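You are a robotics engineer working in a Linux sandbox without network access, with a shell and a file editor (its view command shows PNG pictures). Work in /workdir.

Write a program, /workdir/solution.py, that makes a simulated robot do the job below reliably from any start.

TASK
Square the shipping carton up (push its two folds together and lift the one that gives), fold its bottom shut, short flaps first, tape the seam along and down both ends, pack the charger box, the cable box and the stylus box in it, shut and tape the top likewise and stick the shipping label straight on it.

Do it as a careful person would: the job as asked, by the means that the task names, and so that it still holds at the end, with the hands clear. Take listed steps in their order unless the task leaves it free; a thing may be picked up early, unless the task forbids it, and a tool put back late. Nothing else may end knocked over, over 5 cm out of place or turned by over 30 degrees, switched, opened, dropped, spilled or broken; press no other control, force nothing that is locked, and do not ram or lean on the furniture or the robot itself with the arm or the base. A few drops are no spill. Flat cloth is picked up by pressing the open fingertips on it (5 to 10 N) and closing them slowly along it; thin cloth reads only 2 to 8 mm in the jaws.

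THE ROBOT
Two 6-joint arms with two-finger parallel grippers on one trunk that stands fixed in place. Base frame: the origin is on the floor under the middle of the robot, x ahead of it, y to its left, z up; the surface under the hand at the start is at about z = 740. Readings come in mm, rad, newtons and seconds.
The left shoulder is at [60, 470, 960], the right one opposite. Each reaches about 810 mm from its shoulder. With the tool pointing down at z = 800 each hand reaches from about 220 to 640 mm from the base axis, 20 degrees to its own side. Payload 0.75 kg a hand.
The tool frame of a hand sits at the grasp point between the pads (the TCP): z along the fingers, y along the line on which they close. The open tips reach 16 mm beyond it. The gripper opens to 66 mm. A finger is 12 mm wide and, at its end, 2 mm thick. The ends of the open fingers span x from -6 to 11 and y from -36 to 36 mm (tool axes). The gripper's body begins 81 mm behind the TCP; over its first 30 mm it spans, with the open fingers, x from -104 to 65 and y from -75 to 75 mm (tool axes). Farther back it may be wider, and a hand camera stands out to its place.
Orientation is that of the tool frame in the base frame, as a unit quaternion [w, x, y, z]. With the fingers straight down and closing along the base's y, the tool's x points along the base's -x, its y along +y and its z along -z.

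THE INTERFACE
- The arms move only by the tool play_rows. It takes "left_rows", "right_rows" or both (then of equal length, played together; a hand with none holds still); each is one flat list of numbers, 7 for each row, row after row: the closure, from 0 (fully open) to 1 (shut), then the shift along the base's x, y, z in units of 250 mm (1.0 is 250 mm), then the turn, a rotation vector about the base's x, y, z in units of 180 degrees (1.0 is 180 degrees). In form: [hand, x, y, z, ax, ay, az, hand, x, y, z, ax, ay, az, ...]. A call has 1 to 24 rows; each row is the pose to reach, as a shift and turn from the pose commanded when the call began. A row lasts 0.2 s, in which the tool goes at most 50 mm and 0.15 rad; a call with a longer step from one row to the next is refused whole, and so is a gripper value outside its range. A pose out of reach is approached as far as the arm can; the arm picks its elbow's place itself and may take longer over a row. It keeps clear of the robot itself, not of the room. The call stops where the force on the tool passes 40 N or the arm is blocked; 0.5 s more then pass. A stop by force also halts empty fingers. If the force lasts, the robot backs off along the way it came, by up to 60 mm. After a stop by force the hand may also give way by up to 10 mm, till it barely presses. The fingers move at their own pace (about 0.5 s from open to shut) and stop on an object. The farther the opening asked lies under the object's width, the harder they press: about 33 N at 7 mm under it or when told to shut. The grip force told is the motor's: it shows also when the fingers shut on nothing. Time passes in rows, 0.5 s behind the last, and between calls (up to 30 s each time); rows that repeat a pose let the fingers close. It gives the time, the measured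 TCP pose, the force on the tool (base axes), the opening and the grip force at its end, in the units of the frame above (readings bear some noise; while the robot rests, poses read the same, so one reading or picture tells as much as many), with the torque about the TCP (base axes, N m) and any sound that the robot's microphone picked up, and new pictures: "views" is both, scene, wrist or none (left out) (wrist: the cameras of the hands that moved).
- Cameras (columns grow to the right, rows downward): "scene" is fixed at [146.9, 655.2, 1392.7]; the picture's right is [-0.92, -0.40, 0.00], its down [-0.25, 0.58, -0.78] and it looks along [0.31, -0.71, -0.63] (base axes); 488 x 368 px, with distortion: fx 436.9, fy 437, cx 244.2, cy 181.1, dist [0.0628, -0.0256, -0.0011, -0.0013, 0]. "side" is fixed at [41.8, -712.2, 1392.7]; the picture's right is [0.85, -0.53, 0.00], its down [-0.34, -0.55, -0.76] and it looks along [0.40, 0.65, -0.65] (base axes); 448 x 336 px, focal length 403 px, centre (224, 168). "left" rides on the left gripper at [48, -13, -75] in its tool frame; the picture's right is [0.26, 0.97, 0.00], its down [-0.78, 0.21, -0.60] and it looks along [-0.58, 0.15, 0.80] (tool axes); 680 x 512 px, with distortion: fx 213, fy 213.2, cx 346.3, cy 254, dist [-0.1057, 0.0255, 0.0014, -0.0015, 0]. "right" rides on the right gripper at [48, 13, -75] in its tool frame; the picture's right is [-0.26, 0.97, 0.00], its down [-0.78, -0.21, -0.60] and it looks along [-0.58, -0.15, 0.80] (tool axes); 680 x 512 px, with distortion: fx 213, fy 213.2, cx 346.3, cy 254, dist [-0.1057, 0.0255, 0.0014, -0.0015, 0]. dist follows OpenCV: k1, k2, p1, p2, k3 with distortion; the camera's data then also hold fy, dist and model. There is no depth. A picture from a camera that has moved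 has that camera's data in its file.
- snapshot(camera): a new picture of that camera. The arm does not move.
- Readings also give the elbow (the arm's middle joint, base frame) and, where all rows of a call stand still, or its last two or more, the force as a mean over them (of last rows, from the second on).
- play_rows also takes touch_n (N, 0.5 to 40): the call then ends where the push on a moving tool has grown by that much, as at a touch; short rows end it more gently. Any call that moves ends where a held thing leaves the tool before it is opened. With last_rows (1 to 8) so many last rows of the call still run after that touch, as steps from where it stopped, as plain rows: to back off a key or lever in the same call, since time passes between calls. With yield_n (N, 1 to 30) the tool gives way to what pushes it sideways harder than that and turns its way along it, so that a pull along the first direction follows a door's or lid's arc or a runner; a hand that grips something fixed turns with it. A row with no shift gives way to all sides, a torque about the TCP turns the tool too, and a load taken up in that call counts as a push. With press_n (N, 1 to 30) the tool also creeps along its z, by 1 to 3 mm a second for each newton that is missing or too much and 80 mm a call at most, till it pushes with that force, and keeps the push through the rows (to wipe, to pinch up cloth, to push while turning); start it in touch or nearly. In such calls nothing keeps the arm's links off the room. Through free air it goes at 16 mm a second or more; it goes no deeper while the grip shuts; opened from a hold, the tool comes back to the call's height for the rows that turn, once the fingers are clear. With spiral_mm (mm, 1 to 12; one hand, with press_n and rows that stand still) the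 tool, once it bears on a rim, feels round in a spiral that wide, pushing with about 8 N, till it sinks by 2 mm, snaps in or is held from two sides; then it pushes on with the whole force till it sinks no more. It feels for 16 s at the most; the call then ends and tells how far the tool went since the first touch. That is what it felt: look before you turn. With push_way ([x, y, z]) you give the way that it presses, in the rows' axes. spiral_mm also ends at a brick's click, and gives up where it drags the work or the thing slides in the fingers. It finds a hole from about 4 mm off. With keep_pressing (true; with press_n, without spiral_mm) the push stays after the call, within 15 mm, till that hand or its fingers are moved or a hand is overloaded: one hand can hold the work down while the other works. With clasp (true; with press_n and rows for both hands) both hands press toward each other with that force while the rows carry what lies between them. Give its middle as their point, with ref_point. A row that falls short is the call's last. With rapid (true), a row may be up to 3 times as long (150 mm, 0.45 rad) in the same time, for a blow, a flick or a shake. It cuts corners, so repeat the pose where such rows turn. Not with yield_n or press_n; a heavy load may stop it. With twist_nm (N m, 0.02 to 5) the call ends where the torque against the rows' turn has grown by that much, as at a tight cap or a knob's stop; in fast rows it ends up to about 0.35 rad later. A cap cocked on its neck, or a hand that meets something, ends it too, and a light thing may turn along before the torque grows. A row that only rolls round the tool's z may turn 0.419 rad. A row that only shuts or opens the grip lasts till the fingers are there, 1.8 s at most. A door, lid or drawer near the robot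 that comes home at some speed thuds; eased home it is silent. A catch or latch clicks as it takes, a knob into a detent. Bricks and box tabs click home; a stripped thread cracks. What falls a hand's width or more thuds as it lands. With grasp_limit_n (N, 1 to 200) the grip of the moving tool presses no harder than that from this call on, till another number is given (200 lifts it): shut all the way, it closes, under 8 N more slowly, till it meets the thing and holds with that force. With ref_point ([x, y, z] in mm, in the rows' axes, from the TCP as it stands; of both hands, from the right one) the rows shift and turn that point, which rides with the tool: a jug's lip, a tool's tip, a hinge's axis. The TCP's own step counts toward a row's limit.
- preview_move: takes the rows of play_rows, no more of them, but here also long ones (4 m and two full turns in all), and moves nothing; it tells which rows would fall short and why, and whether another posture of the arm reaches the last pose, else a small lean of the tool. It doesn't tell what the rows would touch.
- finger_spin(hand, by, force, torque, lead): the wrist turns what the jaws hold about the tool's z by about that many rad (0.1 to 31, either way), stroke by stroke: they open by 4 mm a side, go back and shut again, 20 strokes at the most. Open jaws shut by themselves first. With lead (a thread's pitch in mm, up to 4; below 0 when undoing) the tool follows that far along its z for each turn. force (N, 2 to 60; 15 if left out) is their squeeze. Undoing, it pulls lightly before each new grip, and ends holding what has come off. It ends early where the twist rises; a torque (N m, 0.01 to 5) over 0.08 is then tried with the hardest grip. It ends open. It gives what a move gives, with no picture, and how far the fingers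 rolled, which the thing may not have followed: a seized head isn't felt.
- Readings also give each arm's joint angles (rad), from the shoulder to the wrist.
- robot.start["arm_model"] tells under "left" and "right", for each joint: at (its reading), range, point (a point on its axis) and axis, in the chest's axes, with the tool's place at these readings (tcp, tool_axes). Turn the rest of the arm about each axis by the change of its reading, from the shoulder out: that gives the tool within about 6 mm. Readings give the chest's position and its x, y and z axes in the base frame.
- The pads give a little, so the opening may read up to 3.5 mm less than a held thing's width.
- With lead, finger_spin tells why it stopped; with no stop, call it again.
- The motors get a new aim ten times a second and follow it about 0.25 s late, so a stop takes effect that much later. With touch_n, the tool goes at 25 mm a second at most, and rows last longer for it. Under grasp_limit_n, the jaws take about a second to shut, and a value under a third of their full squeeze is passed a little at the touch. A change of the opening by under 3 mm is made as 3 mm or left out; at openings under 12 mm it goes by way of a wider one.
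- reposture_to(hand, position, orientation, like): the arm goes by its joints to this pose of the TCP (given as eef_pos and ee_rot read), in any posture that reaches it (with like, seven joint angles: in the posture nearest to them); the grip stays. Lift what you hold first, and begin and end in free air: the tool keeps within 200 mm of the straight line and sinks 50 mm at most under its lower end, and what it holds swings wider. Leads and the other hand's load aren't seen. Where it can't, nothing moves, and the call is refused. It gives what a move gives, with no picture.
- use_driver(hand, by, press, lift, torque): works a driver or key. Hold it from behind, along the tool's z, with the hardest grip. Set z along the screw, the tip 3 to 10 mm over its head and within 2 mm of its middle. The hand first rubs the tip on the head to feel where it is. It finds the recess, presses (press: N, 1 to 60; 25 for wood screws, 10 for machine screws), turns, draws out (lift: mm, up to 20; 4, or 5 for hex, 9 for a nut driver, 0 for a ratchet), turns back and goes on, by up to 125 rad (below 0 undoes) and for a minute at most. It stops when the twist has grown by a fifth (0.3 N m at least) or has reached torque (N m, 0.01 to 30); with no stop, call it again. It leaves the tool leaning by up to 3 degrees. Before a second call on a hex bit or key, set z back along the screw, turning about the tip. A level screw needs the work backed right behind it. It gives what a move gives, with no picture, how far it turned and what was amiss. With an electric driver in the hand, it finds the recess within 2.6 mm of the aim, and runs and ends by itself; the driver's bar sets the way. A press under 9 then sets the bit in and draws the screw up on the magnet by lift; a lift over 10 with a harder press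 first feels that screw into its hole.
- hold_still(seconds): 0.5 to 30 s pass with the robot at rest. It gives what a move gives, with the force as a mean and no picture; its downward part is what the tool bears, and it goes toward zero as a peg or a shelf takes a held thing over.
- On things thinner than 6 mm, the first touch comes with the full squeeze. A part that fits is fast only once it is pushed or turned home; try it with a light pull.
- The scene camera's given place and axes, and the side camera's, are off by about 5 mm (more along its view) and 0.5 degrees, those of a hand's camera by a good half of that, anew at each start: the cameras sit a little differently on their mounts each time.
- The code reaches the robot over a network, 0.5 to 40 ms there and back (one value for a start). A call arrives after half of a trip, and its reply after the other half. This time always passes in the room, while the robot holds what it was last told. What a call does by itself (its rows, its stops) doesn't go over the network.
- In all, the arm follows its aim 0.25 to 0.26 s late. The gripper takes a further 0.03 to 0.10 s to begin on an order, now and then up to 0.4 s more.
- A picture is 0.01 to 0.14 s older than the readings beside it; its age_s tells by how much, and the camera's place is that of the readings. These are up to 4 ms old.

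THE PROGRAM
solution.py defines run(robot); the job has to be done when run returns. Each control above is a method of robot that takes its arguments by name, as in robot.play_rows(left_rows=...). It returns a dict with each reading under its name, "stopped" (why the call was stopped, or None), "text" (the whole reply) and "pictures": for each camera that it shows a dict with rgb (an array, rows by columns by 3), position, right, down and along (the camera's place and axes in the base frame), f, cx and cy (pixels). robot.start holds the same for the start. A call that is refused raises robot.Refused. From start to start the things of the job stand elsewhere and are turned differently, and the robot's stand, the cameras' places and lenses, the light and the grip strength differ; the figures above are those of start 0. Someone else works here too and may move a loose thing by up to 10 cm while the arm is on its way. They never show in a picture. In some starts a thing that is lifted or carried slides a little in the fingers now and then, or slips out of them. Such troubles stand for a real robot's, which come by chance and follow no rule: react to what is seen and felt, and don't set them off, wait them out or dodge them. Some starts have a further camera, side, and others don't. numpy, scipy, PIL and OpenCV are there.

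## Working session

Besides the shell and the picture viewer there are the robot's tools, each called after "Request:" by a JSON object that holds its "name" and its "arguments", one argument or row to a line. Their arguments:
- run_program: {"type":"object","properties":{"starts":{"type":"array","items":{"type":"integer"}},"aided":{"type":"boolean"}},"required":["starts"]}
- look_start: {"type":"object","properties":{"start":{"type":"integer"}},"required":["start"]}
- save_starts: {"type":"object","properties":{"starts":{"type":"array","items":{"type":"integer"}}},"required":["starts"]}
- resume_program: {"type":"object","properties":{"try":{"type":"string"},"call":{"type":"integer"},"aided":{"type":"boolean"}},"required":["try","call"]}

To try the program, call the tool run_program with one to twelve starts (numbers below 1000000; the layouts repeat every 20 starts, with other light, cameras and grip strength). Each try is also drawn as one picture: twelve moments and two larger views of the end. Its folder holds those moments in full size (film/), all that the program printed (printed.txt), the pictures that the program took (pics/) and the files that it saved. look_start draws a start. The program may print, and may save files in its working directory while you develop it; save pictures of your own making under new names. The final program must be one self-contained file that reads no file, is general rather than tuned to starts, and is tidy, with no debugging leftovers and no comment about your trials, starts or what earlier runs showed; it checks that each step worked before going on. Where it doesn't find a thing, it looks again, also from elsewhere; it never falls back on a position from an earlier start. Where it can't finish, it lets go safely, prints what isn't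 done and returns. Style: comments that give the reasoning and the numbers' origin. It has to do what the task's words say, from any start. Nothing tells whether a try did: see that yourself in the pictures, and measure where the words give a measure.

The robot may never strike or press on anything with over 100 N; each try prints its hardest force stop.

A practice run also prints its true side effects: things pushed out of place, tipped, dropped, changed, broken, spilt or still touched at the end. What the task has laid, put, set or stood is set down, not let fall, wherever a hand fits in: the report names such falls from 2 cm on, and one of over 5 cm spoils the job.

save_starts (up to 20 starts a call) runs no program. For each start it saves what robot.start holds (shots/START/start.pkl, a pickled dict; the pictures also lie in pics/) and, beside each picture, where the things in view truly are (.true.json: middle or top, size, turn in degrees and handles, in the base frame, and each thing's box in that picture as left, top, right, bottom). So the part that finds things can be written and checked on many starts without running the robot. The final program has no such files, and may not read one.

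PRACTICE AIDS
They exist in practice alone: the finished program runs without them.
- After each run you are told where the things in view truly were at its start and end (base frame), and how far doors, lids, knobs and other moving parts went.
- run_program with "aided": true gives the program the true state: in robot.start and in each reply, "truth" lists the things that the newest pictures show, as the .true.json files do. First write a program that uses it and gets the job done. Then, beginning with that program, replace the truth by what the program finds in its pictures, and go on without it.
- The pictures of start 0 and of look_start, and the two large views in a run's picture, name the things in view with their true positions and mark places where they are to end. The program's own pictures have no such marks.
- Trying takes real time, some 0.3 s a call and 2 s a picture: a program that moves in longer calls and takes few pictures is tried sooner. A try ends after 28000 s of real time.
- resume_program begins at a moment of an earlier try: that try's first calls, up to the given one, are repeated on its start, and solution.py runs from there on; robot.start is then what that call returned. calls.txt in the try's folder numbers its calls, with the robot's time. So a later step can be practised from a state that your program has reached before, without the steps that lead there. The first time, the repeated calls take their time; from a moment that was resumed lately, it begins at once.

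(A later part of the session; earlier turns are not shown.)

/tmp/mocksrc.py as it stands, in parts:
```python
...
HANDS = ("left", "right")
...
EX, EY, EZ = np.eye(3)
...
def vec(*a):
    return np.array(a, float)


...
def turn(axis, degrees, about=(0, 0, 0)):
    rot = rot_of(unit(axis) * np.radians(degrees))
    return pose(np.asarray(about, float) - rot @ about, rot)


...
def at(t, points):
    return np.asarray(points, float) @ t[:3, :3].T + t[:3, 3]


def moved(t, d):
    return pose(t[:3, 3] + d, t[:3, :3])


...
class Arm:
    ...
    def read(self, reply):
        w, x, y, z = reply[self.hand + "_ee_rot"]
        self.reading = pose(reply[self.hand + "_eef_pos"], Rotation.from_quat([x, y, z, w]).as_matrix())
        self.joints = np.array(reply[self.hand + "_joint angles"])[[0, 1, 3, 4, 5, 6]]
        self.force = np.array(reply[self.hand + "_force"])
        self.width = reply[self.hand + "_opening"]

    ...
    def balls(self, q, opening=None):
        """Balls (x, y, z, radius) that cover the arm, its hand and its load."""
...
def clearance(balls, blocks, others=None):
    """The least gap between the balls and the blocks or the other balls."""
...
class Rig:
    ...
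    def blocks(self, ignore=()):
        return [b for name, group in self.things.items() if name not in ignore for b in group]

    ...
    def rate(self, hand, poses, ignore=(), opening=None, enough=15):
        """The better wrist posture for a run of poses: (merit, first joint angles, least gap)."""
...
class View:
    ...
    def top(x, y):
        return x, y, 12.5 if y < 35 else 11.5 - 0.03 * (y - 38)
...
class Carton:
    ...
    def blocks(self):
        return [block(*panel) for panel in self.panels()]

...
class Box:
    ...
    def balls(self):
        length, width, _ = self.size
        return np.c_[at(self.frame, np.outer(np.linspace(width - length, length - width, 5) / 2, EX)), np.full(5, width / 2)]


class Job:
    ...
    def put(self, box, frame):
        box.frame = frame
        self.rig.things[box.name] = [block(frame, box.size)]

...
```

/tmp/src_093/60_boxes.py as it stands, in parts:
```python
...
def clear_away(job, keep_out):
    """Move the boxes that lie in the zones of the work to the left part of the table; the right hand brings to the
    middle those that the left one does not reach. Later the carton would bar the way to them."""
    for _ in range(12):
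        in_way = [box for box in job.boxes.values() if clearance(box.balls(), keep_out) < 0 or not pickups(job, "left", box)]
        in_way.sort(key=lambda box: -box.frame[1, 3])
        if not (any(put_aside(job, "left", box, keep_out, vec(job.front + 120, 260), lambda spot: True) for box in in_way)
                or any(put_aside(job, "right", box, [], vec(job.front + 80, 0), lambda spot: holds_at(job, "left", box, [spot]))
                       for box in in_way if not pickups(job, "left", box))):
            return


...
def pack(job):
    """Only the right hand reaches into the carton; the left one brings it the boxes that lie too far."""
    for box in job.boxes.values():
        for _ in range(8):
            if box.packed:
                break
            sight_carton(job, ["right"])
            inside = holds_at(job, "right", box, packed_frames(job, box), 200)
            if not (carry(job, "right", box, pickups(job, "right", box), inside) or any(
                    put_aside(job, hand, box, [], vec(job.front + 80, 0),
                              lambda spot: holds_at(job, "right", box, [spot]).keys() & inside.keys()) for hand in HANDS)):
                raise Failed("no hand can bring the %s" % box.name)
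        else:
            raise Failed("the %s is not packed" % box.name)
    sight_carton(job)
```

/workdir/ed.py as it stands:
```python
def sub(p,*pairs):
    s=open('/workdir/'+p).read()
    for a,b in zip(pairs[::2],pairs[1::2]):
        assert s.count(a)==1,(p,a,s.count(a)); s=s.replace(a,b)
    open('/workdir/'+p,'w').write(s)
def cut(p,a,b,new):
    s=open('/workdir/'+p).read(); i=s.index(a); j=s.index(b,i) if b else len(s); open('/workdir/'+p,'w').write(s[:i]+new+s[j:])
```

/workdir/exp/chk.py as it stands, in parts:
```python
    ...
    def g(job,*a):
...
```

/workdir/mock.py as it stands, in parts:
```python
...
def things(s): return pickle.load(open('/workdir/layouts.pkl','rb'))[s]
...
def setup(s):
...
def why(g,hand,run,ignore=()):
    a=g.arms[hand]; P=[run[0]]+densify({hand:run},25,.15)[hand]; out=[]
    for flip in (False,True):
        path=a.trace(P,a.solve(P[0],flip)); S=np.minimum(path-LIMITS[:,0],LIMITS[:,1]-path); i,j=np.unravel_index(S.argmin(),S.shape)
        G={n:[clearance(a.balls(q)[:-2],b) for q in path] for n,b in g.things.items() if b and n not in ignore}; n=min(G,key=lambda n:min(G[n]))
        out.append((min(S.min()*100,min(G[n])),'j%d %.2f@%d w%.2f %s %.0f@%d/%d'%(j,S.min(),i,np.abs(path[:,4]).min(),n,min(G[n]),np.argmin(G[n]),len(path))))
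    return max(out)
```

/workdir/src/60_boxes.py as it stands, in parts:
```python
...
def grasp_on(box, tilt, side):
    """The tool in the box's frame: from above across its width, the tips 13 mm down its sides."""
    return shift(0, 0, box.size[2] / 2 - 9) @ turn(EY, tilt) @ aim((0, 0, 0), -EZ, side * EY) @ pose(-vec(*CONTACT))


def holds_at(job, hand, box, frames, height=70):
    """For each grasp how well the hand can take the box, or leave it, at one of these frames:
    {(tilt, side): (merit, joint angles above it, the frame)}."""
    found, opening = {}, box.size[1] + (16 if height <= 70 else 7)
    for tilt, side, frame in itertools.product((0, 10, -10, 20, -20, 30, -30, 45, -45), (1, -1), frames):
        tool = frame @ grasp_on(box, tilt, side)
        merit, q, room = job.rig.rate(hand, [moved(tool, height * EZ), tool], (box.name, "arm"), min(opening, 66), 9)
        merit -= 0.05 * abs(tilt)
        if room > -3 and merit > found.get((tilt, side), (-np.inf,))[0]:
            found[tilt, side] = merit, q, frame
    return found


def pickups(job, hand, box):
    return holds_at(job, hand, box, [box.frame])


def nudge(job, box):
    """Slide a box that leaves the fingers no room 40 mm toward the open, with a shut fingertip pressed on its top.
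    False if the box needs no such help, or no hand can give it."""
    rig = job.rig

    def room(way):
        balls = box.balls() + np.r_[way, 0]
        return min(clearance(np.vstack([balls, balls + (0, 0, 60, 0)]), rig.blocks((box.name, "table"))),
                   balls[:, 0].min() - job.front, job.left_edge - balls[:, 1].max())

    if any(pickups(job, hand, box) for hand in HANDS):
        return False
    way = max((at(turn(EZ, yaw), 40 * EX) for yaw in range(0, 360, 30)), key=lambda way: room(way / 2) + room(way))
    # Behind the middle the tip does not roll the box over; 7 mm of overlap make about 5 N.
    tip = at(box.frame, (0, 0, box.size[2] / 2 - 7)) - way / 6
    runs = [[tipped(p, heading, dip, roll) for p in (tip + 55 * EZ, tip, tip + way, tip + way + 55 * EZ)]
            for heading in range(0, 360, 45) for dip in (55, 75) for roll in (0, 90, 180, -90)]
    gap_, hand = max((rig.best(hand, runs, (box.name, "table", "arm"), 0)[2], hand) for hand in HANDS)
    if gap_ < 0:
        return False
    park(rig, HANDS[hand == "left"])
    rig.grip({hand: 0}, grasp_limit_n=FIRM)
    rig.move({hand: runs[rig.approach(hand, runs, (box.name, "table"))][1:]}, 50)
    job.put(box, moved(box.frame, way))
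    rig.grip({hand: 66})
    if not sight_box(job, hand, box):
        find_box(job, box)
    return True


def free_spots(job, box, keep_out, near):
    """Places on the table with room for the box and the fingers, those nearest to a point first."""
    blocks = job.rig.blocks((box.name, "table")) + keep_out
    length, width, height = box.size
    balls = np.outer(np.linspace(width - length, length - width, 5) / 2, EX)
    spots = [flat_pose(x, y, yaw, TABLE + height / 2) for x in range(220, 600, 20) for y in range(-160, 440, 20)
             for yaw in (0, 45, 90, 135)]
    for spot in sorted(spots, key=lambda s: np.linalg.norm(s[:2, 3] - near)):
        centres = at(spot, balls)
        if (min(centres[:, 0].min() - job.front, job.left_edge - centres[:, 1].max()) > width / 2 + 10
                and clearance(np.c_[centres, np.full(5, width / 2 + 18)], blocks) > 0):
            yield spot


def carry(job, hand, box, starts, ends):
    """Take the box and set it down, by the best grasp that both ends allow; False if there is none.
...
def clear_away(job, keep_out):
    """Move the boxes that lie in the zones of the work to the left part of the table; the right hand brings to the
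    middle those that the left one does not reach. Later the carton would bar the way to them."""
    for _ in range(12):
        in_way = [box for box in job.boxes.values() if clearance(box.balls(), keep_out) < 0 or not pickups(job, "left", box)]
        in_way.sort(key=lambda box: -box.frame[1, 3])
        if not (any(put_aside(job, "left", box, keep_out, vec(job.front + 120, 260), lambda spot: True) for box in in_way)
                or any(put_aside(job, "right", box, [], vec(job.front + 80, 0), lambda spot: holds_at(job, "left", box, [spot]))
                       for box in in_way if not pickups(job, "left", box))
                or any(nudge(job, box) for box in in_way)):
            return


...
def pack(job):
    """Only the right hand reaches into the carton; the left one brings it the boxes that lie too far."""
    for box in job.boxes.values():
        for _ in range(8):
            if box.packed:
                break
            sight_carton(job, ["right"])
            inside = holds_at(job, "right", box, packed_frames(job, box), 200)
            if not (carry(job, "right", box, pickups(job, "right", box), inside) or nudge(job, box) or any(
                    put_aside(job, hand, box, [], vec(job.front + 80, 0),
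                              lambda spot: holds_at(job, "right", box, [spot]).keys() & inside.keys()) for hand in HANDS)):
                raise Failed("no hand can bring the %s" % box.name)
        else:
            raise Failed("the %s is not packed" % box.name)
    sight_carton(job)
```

```bash
cd /workdir && head -20 /tmp/mock10.txt | cut -c1-160; grep -h "carry" runs/093_start30/out.txt; cat > /tmp/t1.py <<'E'
import sys; sys.path.insert(0,'/workdir')
from mock import *
for s in range(20):
    job=setup(s); g=job.rig
    print(s,[(n[:3],[len(pickups(job,h,b)) for h in HANDS]) for n,b in job.boxes.items()], 'label',job.label[:2,3].round())
job=setup(10); g=job.rig; box=job.boxes['cable box']
print({n:round(clearance(box.balls(),b)) for n,b in g.things.items() if b})
for hand in HANDS:
  for tilt,side in itertools.product((0,20,-20,45,-45),(1,-1)):
    tool=box.frame@grasp_on(box,tilt,side); g.arms[hand].opening=61
    print(hand,tilt,side,why(g,hand,[moved(tool,70*EZ),tool],('cable box',))[1])
E
python3 /tmp/t1.py
```

```text
== squaring the carton
site [ 385. -212.] flat [ 465.5 -224.1] 37.000000000000014 place [ 400. -230.] 10.0 4.0601717671340225
   carry left stylus box (0, -1) merits 15 15 [360. 260.]
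   approach right 9 of 64 gap 28 [0.6 0.9 1.  0.2 0.6 1.3]
   approach right 9 of 64 gap 26 [0.5 0.8 1.2 0.3 0.5 1.1]
   approach right 9 of 64 gap 28 [0.6 0.9 1.  0.2 0.6 1.3]
   approach right 9 of 64 gap 26 [0.5 0.8 1.2 0.3 0.5 1.1]
   approach right 9 of 64 gap 28 [0.6 0.9 1.  0.2 0.6 1.3]
   approach right 9 of 64 gap 26 [0.5 0.8 1.2 0.3 0.5 1.1]
   approach right 9 of 64 gap 28 [0.6 0.9 1.  0.2 0.6 1.3]
   approach right 9 of 64 gap 26 [0.5 0.8 1.2 0.3 0.5 1.1]
   approach right 9 of 64 gap 28 [0.6 0.9 1.  0.2 0.6 1.3]
   approach right 9 of 64 gap 26 [0.5 0.8 1.2 0.3 0.5 1.1]
   approach right 9 of 64 gap 28 [0.6 0.9 1.  0.2 0.6 1.3]
   flat [ 465.5 -224.1] 37.0
   approach right 0 of 1 gap 7 [ 0.3  1.   0.8  0.1  1.  -0.2]
   flat [ 433.4 -238.1] 10.0
   approach right 1 of 4 gap 139 [ 0.5  0.5  1.7  0.   1.  -1.2]
   flat [ 400. -230.] 10.0
   approach right 11 of 64 gap 42 [ 0.5  0.8  1.2  0.3  0.5 -2. ]
   carry left stylus box (0, 1) 0 merits 15 15 [380. 260.]
   carry right cable box (30, -1) 25 merits -8 13 [340.   0.]
   carry left cable box (0, -1) 0 merits 15 11 [440. 200.]
   carry left stylus box (0, 1) 0 merits 15 15 [340.   0.]
   carry right stylus box (-10, 1) 0 merits 14 6 [ 360. -208.]
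   carry left cable box (0, -1) 0 merits 15 15 [340.   0.]
   carry right cable box (-10, 1) 0 merits 12 6 [ 411. -197.]
   carry left charger box (0, -1) 0 merits 15 15 [340.   0.]
   carry right charger box (10, -1) 0 merits 13 11 [ 386. -203.]
0 [('sty', [18, 2]), ('cab', [5, 0]), ('cha', [18, 0])] label [585. 111.]
1 [('sty', [10, 5]), ('cab', [13, 0]), ('cha', [10, 12])] label [526.  45.]
2 [('sty', [16, 10]), ('cab', [16, 6]), ('cha', [0, 6])] label [485.  95.]
3 [('sty', [18, 4]), ('cab', [16, 0]), ('cha', [2, 6])] label [624.  64.]
4 [('sty', [10, 5]), ('cab', [7, 0]), ('cha', [10, 10])] label [485.  95.]
5 [('sty', [16, 9]), ('cab', [16, 0]), ('cha', [10, 4])] label [597.  64.]
6 [('sty', [10, 0]), ('cab', [13, 0]), ('cha', [0, 12])] label [585.  -5.]
7 [('sty', [9, 8]), ('cab', [16, 0]), ('cha', [0, 11])] label [488. -12.]
8 [('sty', [11, 0]), ('cab', [0, 0]), ('cha', [14, 10])] label [470.  54.]
9 [('sty', [8, 0]), ('cab', [0, 8]), ('cha', [10, 16])] label [423.  35.]
10 [('sty', [15, 9]), ('cab', [0, 0]), ('cha', [16, 0])] label [562.  55.]
11 [('sty', [0, 0]), ('cab', [10, 0]), ('cha', [5, 12])] label [335.  88.]
12 [('sty', [14, 10]), ('cab', [16, 0]), ('cha', [0, 10])] label [535.  45.]
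13 [('sty', [17, 3]), ('cab', [5, 0]), ('cha', [8, 8])] label [535.  95.]
14 [('sty', [14, 3]), ('cab', [17, 0]), ('cha', [16, 6])] label [526. 179.]
15 [('sty', [0, 0]), ('cab', [13, 0]), ('cha', [1, 1])] label [435.  45.]
16 [('sty', [8, 14]), ('cab', [17, 2]), ('cha', [1, 10])] label [574.  62.]
17 [('sty', [10, 6]), ('cab', [14, 0]), ('cha', [0, 15])] label [585.  -5.]
18 [('sty', [15, 6]), ('cab', [12, 0]), ('cha', [6, 0])] label [585.  95.]
19 [('sty', [14, 4]), ('cab', [6, 0]), ('cha', [14, 6])] label [523. 117.]
{'table': -10, 'robot': 380, 'carton': 45, 'stylus box': 164, 'cable box': -34, 'charger box': 229, 'gun': 450, 'label': 48, 'feeder': 33, 'leaflet': 35}
left 0 1 j2 -1.87@0 w1.58 robot 130@0/4
left 0 -1 j2 -1.83@0 w1.58 robot 132@0/4
left 20 1 j2 -2.46@0 w1.90 robot 94@0/4
left 20 -1 j2 -2.43@0 w1.90 robot 97@0/4
left -20 1 j2 -1.31@0 w1.24 robot 149@3/4
left -20 -1 j2 -1.28@0 w1.24 robot 148@3/4
left 45 1 j2 -3.16@3 w2.26 robot -15@3/4
left 45 -1 j2 -3.13@3 w2.26 robot -9@3/4
left -45 1 j2 -0.78@3 w0.78 label 95@3/4
left -45 -1 j2 -0.76@3 w0.78 label 55@3/4
right 0 1 j2 -1.14@0 w1.58 robot 163@0/4
right 0 -1 j2 -1.13@0 w1.58 leaflet 161@3/4
right 20 1 j2 -1.41@0 w1.75 robot 157@0/4
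right 20 -1 j2 -1.39@0 w1.75 robot 158@0/4
right -20 1 j2 -0.91@0 w1.43 leaflet 120@3/4
right -20 -1 j2 -0.90@0 w1.43 leaflet 118@3/4
right 45 1 j2 -1.76@3 w1.96 robot 150@0/4
right 45 -1 j2 -1.75@3 w1.96 robot 150@0/4
right -45 1 j2 -0.73@3 w1.32 label 58@3/4
right -45 -1 j2 -0.72@3 w1.32 label 37@3/4
```

```bash
cd /workdir && python3 - <<'E'
from ed import *
new=open('src/60_boxes.py').read(); i=new.index('def nudge'); j=new.index('def free_spots'); nudge=new[i:j]
open('src/60_boxes.py','w').write(open('/tmp/src_093/60_boxes.py').read())
sub('src/60_boxes.py','def free_spots',nudge+'def free_spots',
'''                       for box in in_way if not pickups(job, "left", box))):
            return''','''                       for box in in_way if not pickups(job, "left", box))
                or any(nudge(job, box) for box in in_way)):
            return''',
'''            if not (carry(job, "right", box, pickups(job, "right", box), inside) or any(''','''            if not (carry(job, "right", box, pickups(job, "right", box), inside) or nudge(job, box) or any(''')
cut('src/60_boxes.py','def nudge','    # Behind the middle','''def nudge(job, box):
    """Slide a box that no hand can grip 40 mm toward the open middle of the table, with a shut fingertip pressed on
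    its top. False if the box needs no such help, or no hand can give it."""
    rig = job.rig

    def merit(way):
        balls = np.vstack([box.balls() + np.r_[s * way + z * EZ, 0] for s in (0.5, 1) for z in (0, 60)])
        room = min(clearance(balls, rig.blocks((box.name, "table"))), 20)
        return room - 0.3 * np.linalg.norm((box.frame[:3, 3] + way)[:2] - (job.front + 130, 0))

    if any(pickups(job, hand, box) for hand in HANDS):
        return False
    way = max((at(turn(EZ, yaw), 40 * EX) for yaw in range(0, 360, 30)), key=merit)
''')
E
cat > /tmp/t1.py <<'E'
import sys; sys.path.insert(0,'/workdir')
import mock
from mock import *
for s,n,d in ((15,'stylus box',(-4,0,0)),(10,'cable box',(15,10,0)),(8,'cable box',(-12,0,0)),(11,'stylus box',(0,15,0))):
    job=setup(s); box=job.boxes[n]; job.put(box,moved(box.frame,vec(*d))); print(s,n,box.frame[:2,3],[len(pickups(job,h,box)) for h in HANDS])
    for k in range(3):
        r=nudge(job,box); print('   ',r,box.frame[:2,3],[len(pickups(job,h,box)) for h in HANDS])
        if not r: break
E
python3 /tmp/t1.py; ./mk20
```

```text
15 stylus box [216.  25.] [0, 0]
   approach left 36 of 64 gap 21 [ 1.1  0.6  1.5  0.3  1.2 -2.1]
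    True [250.6   5. ] [9, 9]
    False [250.6   5. ] [9, 9]
10 cable box [622. -60.] [0, 0]
   approach right 9 of 64 gap 33 [0.6 1.  0.8 0.2 0.7 1.3]
    True [582. -60.] [0, 1]
    False [582. -60.] [0, 1]
8 cable box [218. 209.] [5, 0]
    False [218. 209.] [5, 0]
11 stylus box [412.  -5.] [0, 2]
    False [412.  -5.] [0, 2]
0 10s ok ["standing it up 8 right ['stand_up:1773', 'robot']"]
1 11s ok ["squaring the carton 6 left ['clear_away:1569', 'put_aside:1560', 'carry:1518', 'robot']", "standing it up 8 right ['stand_up:1773', 'robot']"]
2 16s ok ["standing it up 8 right ['stand_up:1773', 'robot']"]
3 11s ok []
4 11s ok ["standing it up 8 right ['stand_up:1773', 'robot']", "packing 6 right ['pack:1595', 'carry:1518', 'robot']"]
5 15s ok []
6 14s ok []
7 14s ok ["standing it up 7 right ['stand_up:1773', 'robot']"]
8 16s ok ["standing it up 8 right ['stand_up:1773', 'robot']", "packing 1 left ['pack:1595', 'put_aside:1560', 'carry:1518', 'robot']"]
9 15s ok ["standing it up 8 right ['stand_up:1773', 'robot']"]
10 16s ok []
11 13s ok ["packing 5 right ['pack:1595', 'carry:1518', 'robot']", "labelling 6 left ['stick_label:2410', 'lay_label:2396', 'robot']"]
12 14s ok []
13 12s ok []
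14 13s ok ["standing it up 8 right ['stand_up:1773', 'robot']", "packing 3 right ['pack:1595', 'carry:1518', 'robot']"]
15 18s ok ["squaring the carton -9 right ['clear_away:1570', 'put_aside:1560', 'carry:1526', 'robot']", "standing it up 8 right ['stand_up:1773', 'robot']", "labelling 3 left ['stick_label:2410', 'lay_label:2396', 'robot']"]
16 13s ok []
17 22s ok ["standing it up 5 right ['stand_up:1772', 'robot']"]
18 11s ok []
19 12s ok ["standing it up 8 right ['stand_up:1773', 'robot']", "packing 8 right ['pack:1595', 'carry:1518', 'robot']"]
```

```bash
cd /workdir && python3 - <<'E'
from ed import *
cut('src/60_boxes.py','def holds_at','def nudge','''def holds_at(job, hand, box, frames, height=70, askew=(0,)):
    """For each grasp how well the hand can take the box, or leave it, at one of these frames: {(tilt, side):
    (merit, joint angles above it, the frame, the opening)}. Jaws that close askew turn the box their way."""
    rig, found = job.rig, {}
    for tilt, side, frame, yaw in itertools.product((0, 10, -10, 20, -20, 30, -30, 45, -45), (1, -1), frames, askew):
        frame, opening = frame @ turn(EZ, yaw), min(box.size[1] + 16 + abs(yaw), 66)
        tool = frame @ grasp_on(box, tilt, side)
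        merit, q, room = rig.rate(hand, [moved(tool, height * EZ), tool], (box.name, "arm"), opening - 9 * (height > 70), 9)
        merit -= 0.05 * abs(tilt)
        if room > -3 and merit > found.get((tilt, side), (-np.inf,))[0]:
            found[tilt, side] = merit, q, frame, opening
    return found


def pickups(job, hand, box):
    return holds_at(job, hand, box, [box.frame]) or holds_at(job, hand, box, [box.frame], askew=(25, -25))


''')
E
./mk20 | cut -c1-220; for s in 8 10 11 15; do echo $s; grep "carry\|of 64" /tmp/mock$s.txt | head -6; done
```

```text
0 10s ok ["standing it up 8 right ['stand_up:1772', 'robot']"]
1 10s ok ["squaring the carton 6 left ['clear_away:1568', 'put_aside:1559', 'carry:1517', 'robot']", "standing it up 8 right ['stand_up:1772', 'robot']"]
2 15s ok ["standing it up 8 right ['stand_up:1772', 'robot']"]
3 11s ok []
4 10s ok ["standing it up 8 right ['stand_up:1772', 'robot']", "packing 6 right ['pack:1594', 'carry:1517', 'robot']"]
5 14s ok []
6 13s ok []
7 15s ok ["standing it up 7 right ['stand_up:1772', 'robot']"]
8 15s ok ["standing it up 8 right ['stand_up:1772', 'robot']", "packing 6 left ['pack:1594', 'put_aside:1559', 'carry:1525', 'robot']"]
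9 14s ok ["standing it up 8 right ['stand_up:1772', 'robot']"]
10 16s ok ["squaring the carton 2 right ['make_room:2525', 'clear_away:1569', 'put_aside:1559', 'robot']"]
11 13s ok ["packing 5 right ['pack:1594', 'carry:1517', 'robot']", "labelling 6 left ['stick_label:2409', 'lay_label:2395', 'robot']"]
12 13s ok []
13 11s ok []
14 12s ok ["standing it up 8 right ['stand_up:1772', 'robot']", "packing 3 right ['pack:1594', 'carry:1517', 'robot']"]
15 17s ok ["squaring the carton 8 left ['clear_away:1568', 'put_aside:1559', 'carry:1517', 'robot']", "standing it up 8 right ['stand_up:1772', 'robot']", "labelling 3 left ['stick_label:2409', 'lay_label:2395', 'robot']
16 12s ok []
17 22s ok ["standing it up 5 right ['stand_up:1771', 'robot']"]
18 10s ok []
19 11s ok ["standing it up 8 right ['stand_up:1772', 'robot']", "packing 8 right ['pack:1594', 'carry:1517', 'robot']"]
8
   carry left charger box (0, 1) 0 merits 15 15 [300. 260.]
   carry left stylus box (0, 1) 0 merits 16 15 [260.   0.]
   carry right stylus box (0, 1) 0 merits 14 5 [ 359. -217.]
   carry left cable box (30, 1) 25 merits 2 2 [260.   0.]
   carry right cable box (10, -1) 0 merits 13 7 [ 411. -207.]
   carry left charger box (0, 1) 0 merits 15 15 [260.   0.]
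10
   carry left stylus box (0, -1) 0 merits 15 15 [360. 260.]
   approach right 9 of 64 gap 26 [0.6 0.9 1.  0.2 0.6 1.3]
   carry right cable box (-45, 1) 25 merits 2 6 [320.   0.]
   carry left cable box (0, 1) 0 merits 15 11 [420. 200.]
   carry left stylus box (10, -1) 0 merits 15 14 [320.   0.]
   carry right stylus box (-10, 1) 0 merits 14 6 [ 359. -217.]
11
   carry left charger box (0, -1) 0 merits 15 15 [300. 320.]
   carry right stylus box (45, -1) 25 merits 11 11 [260.   0.]
   carry left stylus box (20, -1) 0 merits -1 13 [380. 260.]
   carry left stylus box (-20, 1) 0 merits 12 -1 [260.   0.]
   carry right stylus box (-20, 1) 0 merits 3 5 [ 359. -217.]
   carry left cable box (0, 1) 0 merits 6 11 [240.   0.]
15
   carry left charger box (-45, 1) 0 merits 5 11 [300. 260.]
   approach left 36 of 64 gap 25 [ 1.1  0.6  1.4  0.3  1.2 -2.1]
   carry left stylus box (0, 1) 0 merits 14 15 [400. 240.]
   carry left stylus box (0, -1) 0 merits 15 15 [260.   0.]
   carry right stylus box (0, -1) 0 merits 14 5 [ 359. -217.]
   carry left cable box (0, 1) 0 merits 15 15 [260.   0.]
```

```bash
cd /workdir && sed -i 's/^DL=0/import os; DL=float(os.environ.get("DL",0))/' mock.py && DL=9 ./mk20 | grep -v " ok \[\]" | cut -c1-200 | grep -i "tap\|Fail"; DL=-9 ./mk20 | cut -c1-200| grep -i "tap\|Fail"; ./go 12 && python3 -m py_compile solution.py
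```

```text
(no output)
```

Request:
{"name": "run_program", "arguments": {
  "starts": [23,24,35,30,36,37,38],
  "aided": true
}}

```text
start 23: the program ran to its end; ended at 577 s after 302 calls; force stops 0; side effects: none; picture: runs/094_start23/film.png
truly, at the start (base frame, mm): shipping carton middle [452.0, -180.0, 742.0], turned -109.0 degrees; charger box middle [494.0, -3.0, 758.0], turned -95.0 degrees; shipping carton inside top [410.0, -166.0, 818.0], turned -109.0 degrees; cable box middle [555.0, 233.0, 752.0], turned 54.0 degrees; stylus box middle [392.0, 131.0, 751.0], turned -102.0 degrees; shipping label middle [624.0, 64.0, 815.0], turned -88.0 degrees; shipping carton left bottom flap middle [383.0, -120.0, 748.0], turned to 0.0 degrees (shut 90.0, open 0.0); shipping carton back bottom flap middle [320.0, -294.0, 751.0], turned to 0.0 degrees (shut 90.0, open 0.0); shipping carton front bottom flap middle [368.0, -152.0, 742.0], turned to 0.0 degrees (shut 90.0, open 0.0); shipping carton back wall middle [404.0, -323.0, 751.0], turned to 178.0 degrees (shut 90.0, open 0.0); shipping carton left wall middle [463.0, -147.0, 748.0], turned to 2.0 degrees (shut 90.0, open 0.0); shipping carton right bottom flap middle [313.0, -329.0, 744.0], turned to -0.0 degrees (shut 90.0, open 0.0); shipping carton right wall middle [393.0, -356.0, 744.0], turned to 2.0 degrees (shut 90.0, open 0.0); label feeder middle [650.0, 65.0, 777.0], turned -88.0 degrees; shipping carton back top flap middle [489.0, -351.0, 751.0], turned to 0.0 degrees (shut 90.0, open 0.0); shipping carton front top flap middle [536.0, -209.0, 742.0], turned to 0.0 degrees (shut 90.0, open 0.0)
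truly, at the end (base frame, mm): shipping carton middle [473.0, -200.0, 866.0], turned -84.0 degrees; charger box middle [402.0, 182.0, 758.0], turned -180.0 degrees; shipping carton inside top [550.0, -192.0, 911.0], turned -84.0 degrees; cable box middle [555.0, 233.0, 752.0], turned 54.0 degrees; stylus box middle [408.0, 262.0, 751.0], turned 2.0 degrees; shipping label middle [624.0, 64.0, 815.0], turned -88.0 degrees; shipping carton front bottom flap middle [474.0, -200.0, 955.0], turned to 0.8 degrees (shut 90.0, open 0.0); shipping carton right bottom flap middle [561.0, -315.0, 951.0], turned to 0.1 degrees (shut 90.0, open 0.0); shipping carton right wall middle [562.0, -315.0, 866.0], turned to 80.9 degrees (shut 90.0, open 0.0); shipping carton back bottom flap middle [633.0, -207.0, 955.0], turned to -9.3 degrees (shut 90.0, open 0.0); shipping carton left bottom flap middle [539.0, -94.0, 951.0], turned to 1.4 degrees (shut 90.0, open 0.0); shipping carton front top flap middle [474.0, -200.0, 778.0], turned to 1.2 degrees (shut 90.0, open 0.0); shipping carton right top flap middle [561.0, -315.0, 782.0], turned to 0.1 degrees (shut 90.0, open 0.0); shipping carton back wall middle [627.0, -208.0, 866.0], turned to 99.1 degrees (shut 90.0, open 0.0); shipping carton left wall middle [539.0, -93.0, 866.0], turned to 80.9 degrees (shut 90.0, open 0.0)
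truly, parts that move: shipping carton left bottom flap turns from 90 (shut) to 0 (open) degrees: 0 at the start, 0 to 1.5 on the way, 1.4 at the end; shipping carton back bottom flap turns from 90 (shut) to 0 (open) degrees: 0 at the start, -30 to 0 on the way, -9.3 at the end; shipping carton front bottom flap turns from 90 (shut) to 0 (open) degrees: 0 at the start, 0 to 0.8 on the way, 0.8 at the end; shipping carton back wall turns from 90 (shut) to 0 (open) degrees: 178 at the start, 45.9 to 178 on the way, 99.1 at the end; shipping carton left wall turns from 90 (shut) to 0 (open) degrees: 2 at the start, 2 to 134.1 on the way, 80.9 at the end; shipping carton right bottom flap turns from 90 (shut) to 0 (open) degrees: -0 at the start, -0 to 0.1 on the way, 0.1 at the end; shipping carton right wall turns from 90 (shut) to 0 (open) degrees: 2 at the start, 2 to 134.1 on the way, 80.9 at the end; shipping carton back top flap turns from 90 (shut) to 0 (open) degrees: 0 at the start, 0 to 0.3 on the way, 0.3 at the end
GAVE UP at standing it up

start 24: the program ran to its end; ended at 3071 s after 1818 calls; force stops 1, the hardest at 52 N; side effects: none; picture: runs/094_start24/film.png
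truly, at the start (base frame, mm): shipping carton middle [375.0, -175.0, 742.0], turned -90.0 degrees; charger box middle [357.0, 4.0, 758.0], turned -106.0 degrees; shipping carton inside top [330.0, -175.0, 818.0], turned -90.0 degrees; cable box middle [392.0, 135.0, 752.0], turned 107.0 degrees; stylus box middle [252.0, 113.0, 751.0], turned -85.0 degrees; shipping label middle [485.0, 95.0, 815.0], turned -90.0 degrees; shipping carton left wall middle [375.0, -140.0, 748.0], turned to 2.0 degrees (shut 90.0, open 0.0); shipping carton left bottom flap middle [290.0, -140.0, 748.0], turned to 0.0 degrees (shut 90.0, open 0.0); shipping carton front bottom flap middle [286.0, -175.0, 742.0], turned to 0.0 degrees (shut 90.0, open 0.0); shipping carton left top flap middle [460.0, -140.0, 748.0], turned to 0.0 degrees (shut 90.0, open 0.0); shipping carton back wall middle [375.0, -325.0, 751.0], turned to 178.0 degrees (shut 90.0, open 0.0); shipping carton front top flap middle [464.0, -175.0, 742.0], turned to 0.0 degrees (shut 90.0, open 0.0); shipping carton back bottom flap middle [286.0, -325.0, 751.0], turned to 0.0 degrees (shut 90.0, open 0.0); shipping carton back top flap middle [464.0, -325.0, 751.0], turned to 0.0 degrees (shut 90.0, open 0.0); shipping carton right wall middle [375.0, -360.0, 744.0], turned to 2.0 degrees (shut 90.0, open 0.0); shipping carton right bottom flap middle [290.0, -360.0, 744.0], turned to -0.0 degrees (shut 90.0, open 0.0)
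truly, at the end (base frame, mm): shipping carton middle [464.0, -205.0, 792.0], turned -86.0 degrees; shipping label middle [355.0, -213.0, 845.0], turned -176.0 degrees; shipping carton right top flap middle [391.0, -287.0, 839.0], turned to 90.1 degrees (shut 90.0, open 0.0); shipping carton back top flap middle [349.0, -219.0, 843.0], turned to 90.3 degrees (shut 90.0, open 0.0); shipping carton right wall middle [395.0, -325.0, 792.0], turned to 87.7 degrees (shut 90.0, open 0.0); shipping carton front top flap middle [425.0, -208.0, 843.0], turned to 90.3 degrees (shut 90.0, open 0.0); shipping carton back wall middle [311.0, -222.0, 792.0], turned to 92.3 degrees (shut 90.0, open 0.0); shipping carton left top flap middle [383.0, -140.0, 839.0], turned to 90.5 degrees (shut 90.0, open 0.0); red tape gun middle [395.0, -588.0, 769.0], turned 9.0 degrees; shipping carton left wall middle [379.0, -102.0, 792.0], turned to 87.7 degrees (shut 90.0, open 0.0)
truly, parts that move: shipping carton left wall turns from 90 (shut) to 0 (open) degrees: 2 at the start, 2 to 135 on the way, 87.7 at the end; shipping carton left bottom flap turns from 90 (shut) to 0 (open) degrees: 0 at the start, 0 to 154 on the way, 89.7 at the end; shipping carton front bottom flap turns from 90 (shut) to 0 (open) degrees: 0 at the start, 0 to 90.4 on the way, 90 at the end; shipping carton left top flap turns from 90 (shut) to 0 (open) degrees: 0 at the start, 0 to 149.6 on the way, 90.5 at the end; shipping carton back wall turns from 90 (shut) to 0 (open) degrees: 178 at the start, 45 to 178 on the way, 92.3 at the end; shipping carton front top flap turns from 90 (shut) to 0 (open) degrees: 0 at the start, -46.7 to 90.3 on the way, 90.3 at the end; shipping carton back bottom flap turns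 from 90 (shut) to 0 (open) degrees: 0 at the start, -1.8 to 90.4 on the way, 90 at the end; shipping carton back top flap turns from 90 (shut) to 0 (open) degrees: 0 at the start, -44.2 to 90.3 on the way, 90.3 at the end

start 35: the program ran to its end; ended at 1373 s after 1048 calls; force stops 0; side effects: none; picture: runs/094_start35/film.png
truly, at the start (base frame, mm): shipping carton middle [395.0, -259.0, 742.0], turned -108.0 degrees; charger box middle [386.0, -58.0, 758.0], turned -7.0 degrees; shipping carton inside top [353.0, -245.0, 818.0], turned -108.0 degrees; cable box middle [320.0, 160.0, 752.0], turned -34.0 degrees; stylus box middle [220.0, 25.0, 751.0], turned -88.0 degrees; shipping label middle [435.0, 45.0, 815.0], turned -90.0 degrees; shipping carton back wall middle [349.0, -401.0, 751.0], turned to 178.0 degrees (shut 90.0, open 0.0); shipping carton back bottom flap middle [264.0, -373.0, 751.0], turned to 0.0 degrees (shut 90.0, open 0.0); shipping carton right wall middle [338.0, -435.0, 744.0], turned to 2.0 degrees (shut 90.0, open 0.0); shipping carton back top flap middle [433.0, -429.0, 751.0], turned to 0.0 degrees (shut 90.0, open 0.0); shipping carton right bottom flap middle [257.0, -408.0, 744.0], turned to -0.0 degrees (shut 90.0, open 0.0); shipping carton front bottom flap middle [311.0, -231.0, 742.0], turned to 0.0 degrees (shut 90.0, open 0.0); shipping carton left wall middle [406.0, -225.0, 748.0], turned to 2.0 degrees (shut 90.0, open 0.0); shipping carton left bottom flap middle [326.0, -199.0, 748.0], turned to 0.0 degrees (shut 90.0, open 0.0); shipping carton right top flap middle [418.0, -461.0, 744.0], turned to -0.0 degrees (shut 90.0, open 0.0); shipping carton front top flap middle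 [480.0, -286.0, 742.0], turned to 0.0 degrees (shut 90.0, open 0.0)
truly, at the end (base frame, mm): shipping carton middle [368.0, -221.0, 742.0], turned -101.0 degrees; charger box middle [375.0, -29.0, 758.0], turned -21.0 degrees; shipping carton inside top [324.0, -212.0, 818.0], turned -101.0 degrees; cable box middle [320.0, 160.0, 752.0], turned -34.0 degrees; stylus box middle [303.0, 263.0, 751.0], turned 0.0 degrees; shipping label middle [435.0, 45.0, 815.0], turned -90.0 degrees; shipping carton back wall middle [339.0, -368.0, 751.0], turned to 178.0 degrees (shut 90.0, open 0.0); shipping carton back bottom flap middle [252.0, -350.0, 751.0], turned to 0.0 degrees (shut 90.0, open 0.0); shipping carton right wall middle [332.0, -402.0, 744.0], turned to 2.0 degrees (shut 90.0, open 0.0); shipping carton right bottom flap middle [248.0, -385.0, 744.0], turned to -0.0 degrees (shut 90.0, open 0.0); shipping carton back top flap middle [426.0, -385.0, 751.0], turned to 0.0 degrees (shut 90.0, open 0.0); shipping carton right top flap middle [415.0, -419.0, 744.0], turned to -0.0 degrees (shut 90.0, open 0.0); shipping carton front bottom flap middle [281.0, -203.0, 742.0], turned to 0.0 degrees (shut 90.0, open 0.0); shipping carton left wall middle [375.0, -186.0, 748.0], turned to 2.0 degrees (shut 90.0, open 0.0); shipping carton front top flap middle [455.0, -238.0, 742.0], turned to 0.0 degrees (shut 90.0, open 0.0); shipping carton left bottom flap middle [292.0, -170.0, 748.0], turned to 0.4 degrees (shut 90.0, open 0.0)
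truly, parts that move: shipping carton back wall turns from 90 (shut) to 0 (open) degrees: 178 at the start, 178 to 178 on the way, 178 at the end; shipping carton back bottom flap turns from 90 (shut) to 0 (open) degrees: 0 at the start, 0 to 0 on the way, 0 at the end; shipping carton right wall turns from 90 (shut) to 0 (open) degrees: 2 at the start, 2 to 2 on the way, 2 at the end; shipping carton back top flap turns from 90 (shut) to 0 (open) degrees: 0 at the start, 0 to 0 on the way, 0 at the end; shipping carton right bottom flap turns from 90 (shut) to 0 (open) degrees: -0 at the start, -0 to -0 on the way, -0 at the end; shipping carton front bottom flap turns from 90 (shut) to 0 (open) degrees: 0 at the start, 0 to 0 on the way, 0 at the end; shipping carton left wall turns from 90 (shut) to 0 (open) degrees: 2 at the start, 2 to 2 on the way, 2 at the end; shipping carton left bottom flap turns from 90 (shut) to 0 (open) degrees: 0 at the start, 0 to 0.4 on the way, 0.4 at the end
GAVE UP at squaring the carton

start 30: the program ran to its end; ended at 581 s after 333 calls; force stops 0; side effects: none; picture: runs/094_start30/film.png
truly, at the start (base frame, mm): shipping carton middle [421.0, -165.0, 742.0], turned -53.0 degrees; charger box middle [355.0, 132.0, 758.0], turned 119.0 degrees; shipping carton inside top [385.0, -191.0, 818.0], turned -53.0 degrees; cable box middle [607.0, -70.0, 752.0], turned -26.0 degrees; stylus box middle [341.0, 28.0, 751.0], turned -165.0 degrees; shipping label middle [562.0, 54.0, 815.0], turned -85.0 degrees; shipping carton left bottom flap middle [332.0, -187.0, 748.0], turned to 0.0 degrees (shut 90.0, open 0.0); shipping carton front bottom flap middle [350.0, -218.0, 742.0], turned to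 0.0 degrees (shut 90.0, open 0.0); shipping carton left wall middle [400.0, -136.0, 748.0], turned to 2.0 degrees (shut 90.0, open 0.0); shipping carton back bottom flap middle [439.0, -338.0, 751.0], turned to 0.0 degrees (shut 90.0, open 0.0); shipping carton back wall middle [510.0, -285.0, 751.0], turned to 178.0 degrees (shut 90.0, open 0.0); shipping carton left top flap middle [468.0, -86.0, 748.0], turned to 0.0 degrees (shut 90.0, open 0.0); shipping carton front top flap middle [492.0, -112.0, 742.0], turned to 0.0 degrees (shut 90.0, open 0.0); shipping carton right bottom flap middle [463.0, -364.0, 744.0], turned to -0.0 degrees (shut 90.0, open 0.0); shipping carton right wall middle [531.0, -313.0, 744.0], turned to 2.0 degrees (shut 90.0, open 0.0); shipping carton back top flap middle [582.0, -232.0, 751.0], turned to 0.0 degrees (shut 90.0, open 0.0)
truly, at the end (base frame, mm): shipping carton middle [374.0, -48.0, 742.0], turned -80.0 degrees; charger box middle [362.0, 139.0, 758.0], turned 119.0 degrees; shipping carton inside top [330.0, -56.0, 818.0], turned -80.0 degrees; cable box middle [432.0, 200.0, 752.0], turned 0.0 degrees; stylus box middle [371.0, 261.0, 751.0], turned -179.0 degrees; shipping label middle [562.0, 54.0, 815.0], turned -85.0 degrees; shipping carton back bottom flap middle [306.0, -174.0, 845.0], turned to 0.0 degrees (shut 90.0, open 0.0); shipping carton right bottom flap middle [320.0, -228.0, 792.0], turned to 0.0 degrees (shut 90.0, open 0.0); shipping carton back wall middle [394.0, -158.0, 845.0], turned to 138.4 degrees (shut 90.0, open 0.0); shipping carton right wall middle [404.0, -213.0, 792.0], turned to 41.6 degrees (shut 90.0, open 0.0); shipping carton back top flap middle [481.0, -143.0, 845.0], turned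 to 0.4 degrees (shut 90.0, open 0.0); shipping carton right top flap middle [487.0, -198.0, 792.0], turned to -0.0 degrees (shut 90.0, open 0.0)
truly, parts that move: shipping carton left bottom flap turns from 90 (shut) to 0 (open) degrees: 0 at the start, 0 to 0.4 on the way, 0.4 at the end; shipping carton front bottom flap turns from 90 (shut) to 0 (open) degrees: 0 at the start, 0 to 0 on the way, 0 at the end; shipping carton left wall turns from 90 (shut) to 0 (open) degrees: 2 at the start, 2 to 110.2 on the way, 41.6 at the end; shipping carton back bottom flap turns from 90 (shut) to 0 (open) degrees: 0 at the start, 0 to 0 on the way, 0 at the end; shipping carton back wall turns from 90 (shut) to 0 (open) degrees: 178 at the start, 69.8 to 178 on the way, 138.4 at the end; shipping carton left top flap turns from 90 (shut) to 0 (open) degrees: 0 at the start, 0 to 0 on the way, 0 at the end; shipping carton front top flap turns from 90 (shut) to 0 (open) degrees: 0 at the start, 0 to 0.1 on the way, 0.1 at the end; shipping carton right bottom flap turns from 90 (shut) to 0 (open) degrees: -0 at the start, -0 to -0 on the way, 0 at the end
GAVE UP at squaring the carton

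start 36: the program ran to its end; ended at 1713 s after 980 calls; force stops 0; side effects: none; picture: runs/094_start36/film.png
truly, at the start (base frame, mm): shipping carton middle [495.0, -277.0, 742.0], turned -98.0 degrees; charger box middle [495.0, -84.0, 758.0], turned -64.0 degrees; shipping carton inside top [451.0, -271.0, 818.0], turned -98.0 degrees; cable box middle [423.0, 98.0, 752.0], turned -126.0 degrees; stylus box middle [371.0, -53.0, 751.0], turned 102.0 degrees; shipping label middle [574.0, 62.0, 815.0], turned -90.0 degrees; label feeder middle [600.0, 62.0, 777.0], turned -90.0 degrees; shipping carton back bottom flap middle [385.0, -413.0, 751.0], turned to 0.0 degrees (shut 90.0, open 0.0); shipping carton back wall middle [473.0, -426.0, 751.0], turned to 178.0 degrees (shut 90.0, open 0.0); shipping carton front bottom flap middle [407.0, -264.0, 742.0], turned to 0.0 degrees (shut 90.0, open 0.0); shipping carton left bottom flap middle [416.0, -230.0, 748.0], turned to 0.0 degrees (shut 90.0, open 0.0); shipping carton right bottom flap middle [384.0, -448.0, 744.0], turned to -0.0 degrees (shut 90.0, open 0.0); shipping carton left wall middle [500.0, -243.0, 748.0], turned to 2.0 degrees (shut 90.0, open 0.0); shipping carton right wall middle [468.0, -461.0, 744.0], turned to 2.0 degrees (shut 90.0, open 0.0); shipping carton back top flap middle [561.0, -439.0, 751.0], turned to 0.0 degrees (shut 90.0, open 0.0); shipping carton front top flap middle [583.0, -290.0, 742.0], turned to 0.0 degrees (shut 90.0, open 0.0)
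truly, at the end (base frame, mm): shipping carton middle [487.0, -208.0, 792.0], turned -87.0 degrees; shipping label middle [378.0, -214.0, 845.0], turned -176.0 degrees; shipping carton right top flap middle [413.0, -290.0, 838.0], turned to 91.5 degrees (shut 90.0, open 0.0); shipping carton back top flap middle [372.0, -222.0, 843.0], turned to 90.3 degrees (shut 90.0, open 0.0); shipping carton right wall middle [417.0, -328.0, 792.0], turned to 87.4 degrees (shut 90.0, open 0.0); shipping carton front top flap middle [449.0, -211.0, 843.0], turned to 90.3 degrees (shut 90.0, open 0.0); shipping carton back wall middle [334.0, -224.0, 792.0], turned to 92.6 degrees (shut 90.0, open 0.0); shipping carton left top flap middle [407.0, -143.0, 839.0], turned to 90.2 degrees (shut 90.0, open 0.0); shipping carton left wall middle [403.0, -105.0, 792.0], turned to 87.4 degrees (shut 90.0, open 0.0)
truly, parts that move: shipping carton back bottom flap turns from 90 (shut) to 0 (open) degrees: 0 at the start, -4 to 90.4 on the way, 90.1 at the end; shipping carton back wall turns from 90 (shut) to 0 (open) degrees: 178 at the start, 45 to 178 on the way, 92.6 at the end; shipping carton front bottom flap turns from 90 (shut) to 0 (open) degrees: 0 at the start, 0 to 90.4 on the way, 90.1 at the end; shipping carton left bottom flap turns from 90 (shut) to 0 (open) degrees: 0 at the start, 0 to 156.2 on the way, 89.7 at the end; shipping carton right bottom flap turns from 90 (shut) to 0 (open) degrees: -0 at the start, -0 to 155.2 on the way, 89.8 at the end; shipping carton left wall turns from 90 (shut) to 0 (open) degrees: 2 at the start, 2 to 135 on the way, 87.4 at the end; shipping carton right wall turns from 90 (shut) to 0 (open) degrees: 2 at the start, 2 to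 135 on the way, 87.4 at the end; shipping carton back top flap turns from 90 (shut) to 0 (open) degrees: 0 at the start, -41.2 to 90.4 on the way, 90.3 at the end

start 37: the program ran to its end; ended at 1814 s after 1047 calls; force stops 0; side effects: none; picture: runs/094_start37/film.png
truly, at the start (base frame, mm): shipping carton middle [475.0, -275.0, 742.0], turned -90.0 degrees; charger box middle [454.0, -111.0, 758.0], turned -21.0 degrees; shipping carton inside top [430.0, -275.0, 818.0], turned -90.0 degrees; cable box middle [446.0, 138.0, 752.0], turned -80.0 degrees; stylus box middle [415.0, 30.0, 751.0], turned 174.0 degrees; shipping label middle [585.0, -5.0, 815.0], turned -90.0 degrees; shipping carton front bottom flap middle [386.0, -275.0, 742.0], turned to 0.0 degrees (shut 90.0, open 0.0); shipping carton left bottom flap middle [390.0, -240.0, 748.0], turned to 0.0 degrees (shut 90.0, open 0.0); shipping carton back bottom flap middle [386.0, -425.0, 751.0], turned to 0.0 degrees (shut 90.0, open 0.0); shipping carton left wall middle [475.0, -240.0, 748.0], turned to 2.0 degrees (shut 90.0, open 0.0); shipping carton back wall middle [475.0, -425.0, 751.0], turned to 178.0 degrees (shut 90.0, open 0.0); shipping carton front top flap middle [564.0, -275.0, 742.0], turned to 0.0 degrees (shut 90.0, open 0.0); shipping carton left top flap middle [560.0, -240.0, 748.0], turned to 0.0 degrees (shut 90.0, open 0.0); shipping carton back top flap middle [564.0, -425.0, 751.0], turned to 0.0 degrees (shut 90.0, open 0.0); label feeder middle [611.0, -5.0, 777.0], turned -90.0 degrees; red tape gun middle [499.0, -686.0, 769.0], turned 10.0 degrees
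truly, at the end (base frame, mm): shipping carton middle [471.0, -216.0, 792.0], turned -84.0 degrees; shipping label middle [355.0, -217.0, 845.0], turned -169.0 degrees; shipping carton right top flap middle [402.0, -301.0, 838.0], turned to 91.9 degrees (shut 90.0, open 0.0); shipping carton back top flap middle [357.0, -235.0, 843.0], turned to 90.4 degrees (shut 90.0, open 0.0); shipping carton front top flap middle [433.0, -221.0, 843.0], turned to 90.3 degrees (shut 90.0, open 0.0); shipping carton right wall middle [407.0, -339.0, 792.0], turned to 87.4 degrees (shut 90.0, open 0.0); shipping carton back wall middle [319.0, -240.0, 792.0], turned to 92.6 degrees (shut 90.0, open 0.0); shipping carton left top flap middle [388.0, -155.0, 839.0], turned to 90.7 degrees (shut 90.0, open 0.0); shipping carton left wall middle [382.0, -117.0, 792.0], turned to 87.4 degrees (shut 90.0, open 0.0)
truly, parts that move: shipping carton front bottom flap turns from 90 (shut) to 0 (open) degrees: 0 at the start, 0 to 90.5 on the way, 90.1 at the end; shipping carton left bottom flap turns from 90 (shut) to 0 (open) degrees: 0 at the start, 0 to 157.1 on the way, 89.7 at the end; shipping carton back bottom flap turns from 90 (shut) to 0 (open) degrees: 0 at the start, -1.8 to 90.4 on the way, 90.1 at the end; shipping carton left wall turns from 90 (shut) to 0 (open) degrees: 2 at the start, 2 to 135 on the way, 87.4 at the end; shipping carton back wall turns from 90 (shut) to 0 (open) degrees: 178 at the start, 45 to 178 on the way, 92.6 at the end; shipping carton front top flap turns from 90 (shut) to 0 (open) degrees: 0 at the start, -46.4 to 90.4 on the way, 90.3 at the end; shipping carton left top flap turns from 90 (shut) to 0 (open) degrees: 0 at the start, 0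 to 149.8 on the way, 90.7 at the end; shipping carton back top flap turns from 90 (shut) to 0 (open) degrees: 0 at the start, -44 to 90.4 on the way, 90.4 at the end

start 38: the program ran to its end; ended at 2033 s after 1215 calls; force stops 0; side effects: none; picture: runs/094_start38/film.png
truly, at the start (base frame, mm): shipping carton middle [475.0, -175.0, 742.0], turned -90.0 degrees; charger box middle [477.0, -3.0, 758.0], turned -59.0 degrees; shipping carton inside top [430.0, -175.0, 818.0], turned -90.0 degrees; cable box middle [455.0, 112.0, 752.0], turned 122.0 degrees; stylus box middle [370.0, 75.0, 751.0], turned -88.0 degrees; shipping label middle [585.0, 95.0, 815.0], turned -90.0 degrees; shipping carton left bottom flap middle [390.0, -140.0, 748.0], turned to 0.0 degrees (shut 90.0, open 0.0); shipping carton front bottom flap middle [386.0, -175.0, 742.0], turned to 0.0 degrees (shut 90.0, open 0.0); shipping carton left wall middle [475.0, -140.0, 748.0], turned to 2.0 degrees (shut 90.0, open 0.0); label feeder middle [611.0, 95.0, 777.0], turned -90.0 degrees; shipping carton back bottom flap middle [386.0, -325.0, 751.0], turned to 0.0 degrees (shut 90.0, open 0.0); shipping carton right bottom flap middle [390.0, -360.0, 744.0], turned to -0.0 degrees (shut 90.0, open 0.0); shipping carton back wall middle [475.0, -325.0, 751.0], turned to 178.0 degrees (shut 90.0, open 0.0); shipping carton left top flap middle [560.0, -140.0, 748.0], turned to 0.0 degrees (shut 90.0, open 0.0); shipping carton front top flap middle [564.0, -175.0, 742.0], turned to 0.0 degrees (shut 90.0, open 0.0); shipping carton right wall middle [475.0, -360.0, 744.0], turned to 2.0 degrees (shut 90.0, open 0.0)
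truly, at the end (base frame, mm): shipping carton middle [464.0, -189.0, 792.0], turned -78.0 degrees; shipping label middle [357.0, -212.0, 845.0], turned -169.0 degrees; shipping carton right top flap middle [403.0, -280.0, 838.0], turned to 91.3 degrees (shut 90.0, open 0.0); shipping carton back top flap middle [352.0, -217.0, 843.0], turned to 90.4 degrees (shut 90.0, open 0.0); shipping carton right wall middle [412.0, -317.0, 792.0], turned to 88.0 degrees (shut 90.0, open 0.0); shipping carton front top flap middle [426.0, -197.0, 843.0], turned to 90.3 degrees (shut 90.0, open 0.0); shipping carton back wall middle [314.0, -225.0, 792.0], turned to 92.0 degrees (shut 90.0, open 0.0); shipping carton left top flap middle [375.0, -135.0, 839.0], turned to 90.9 degrees (shut 90.0, open 0.0); shipping carton left wall middle [366.0, -98.0, 792.0], turned to 88.0 degrees (shut 90.0, open 0.0)
truly, parts that move: shipping carton left bottom flap turns from 90 (shut) to 0 (open) degrees: 0 at the start, 0 to 156.1 on the way, 89.8 at the end; shipping carton front bottom flap turns from 90 (shut) to 0 (open) degrees: 0 at the start, 0 to 90.5 on the way, 90.1 at the end; shipping carton left wall turns from 90 (shut) to 0 (open) degrees: 2 at the start, 2 to 135 on the way, 88 at the end; shipping carton back bottom flap turns from 90 (shut) to 0 (open) degrees: 0 at the start, -2.3 to 90.5 on the way, 90 at the end; shipping carton right bottom flap turns from 90 (shut) to 0 (open) degrees: -0 at the start, -0 to 156 on the way, 89.8 at the end; shipping carton back wall turns from 90 (shut) to 0 (open) degrees: 178 at the start, 45 to 178 on the way, 92 at the end; shipping carton left top flap turns from 90 (shut) to 0 (open) degrees: 0 at the start, 0 to 150.2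 on the way, 90.9 at the end; shipping carton front top flap turns from 90 (shut) to 0 (open) degrees: 0 at the start, -42.8 to 90.4 on the way, 90.3 at the end
```

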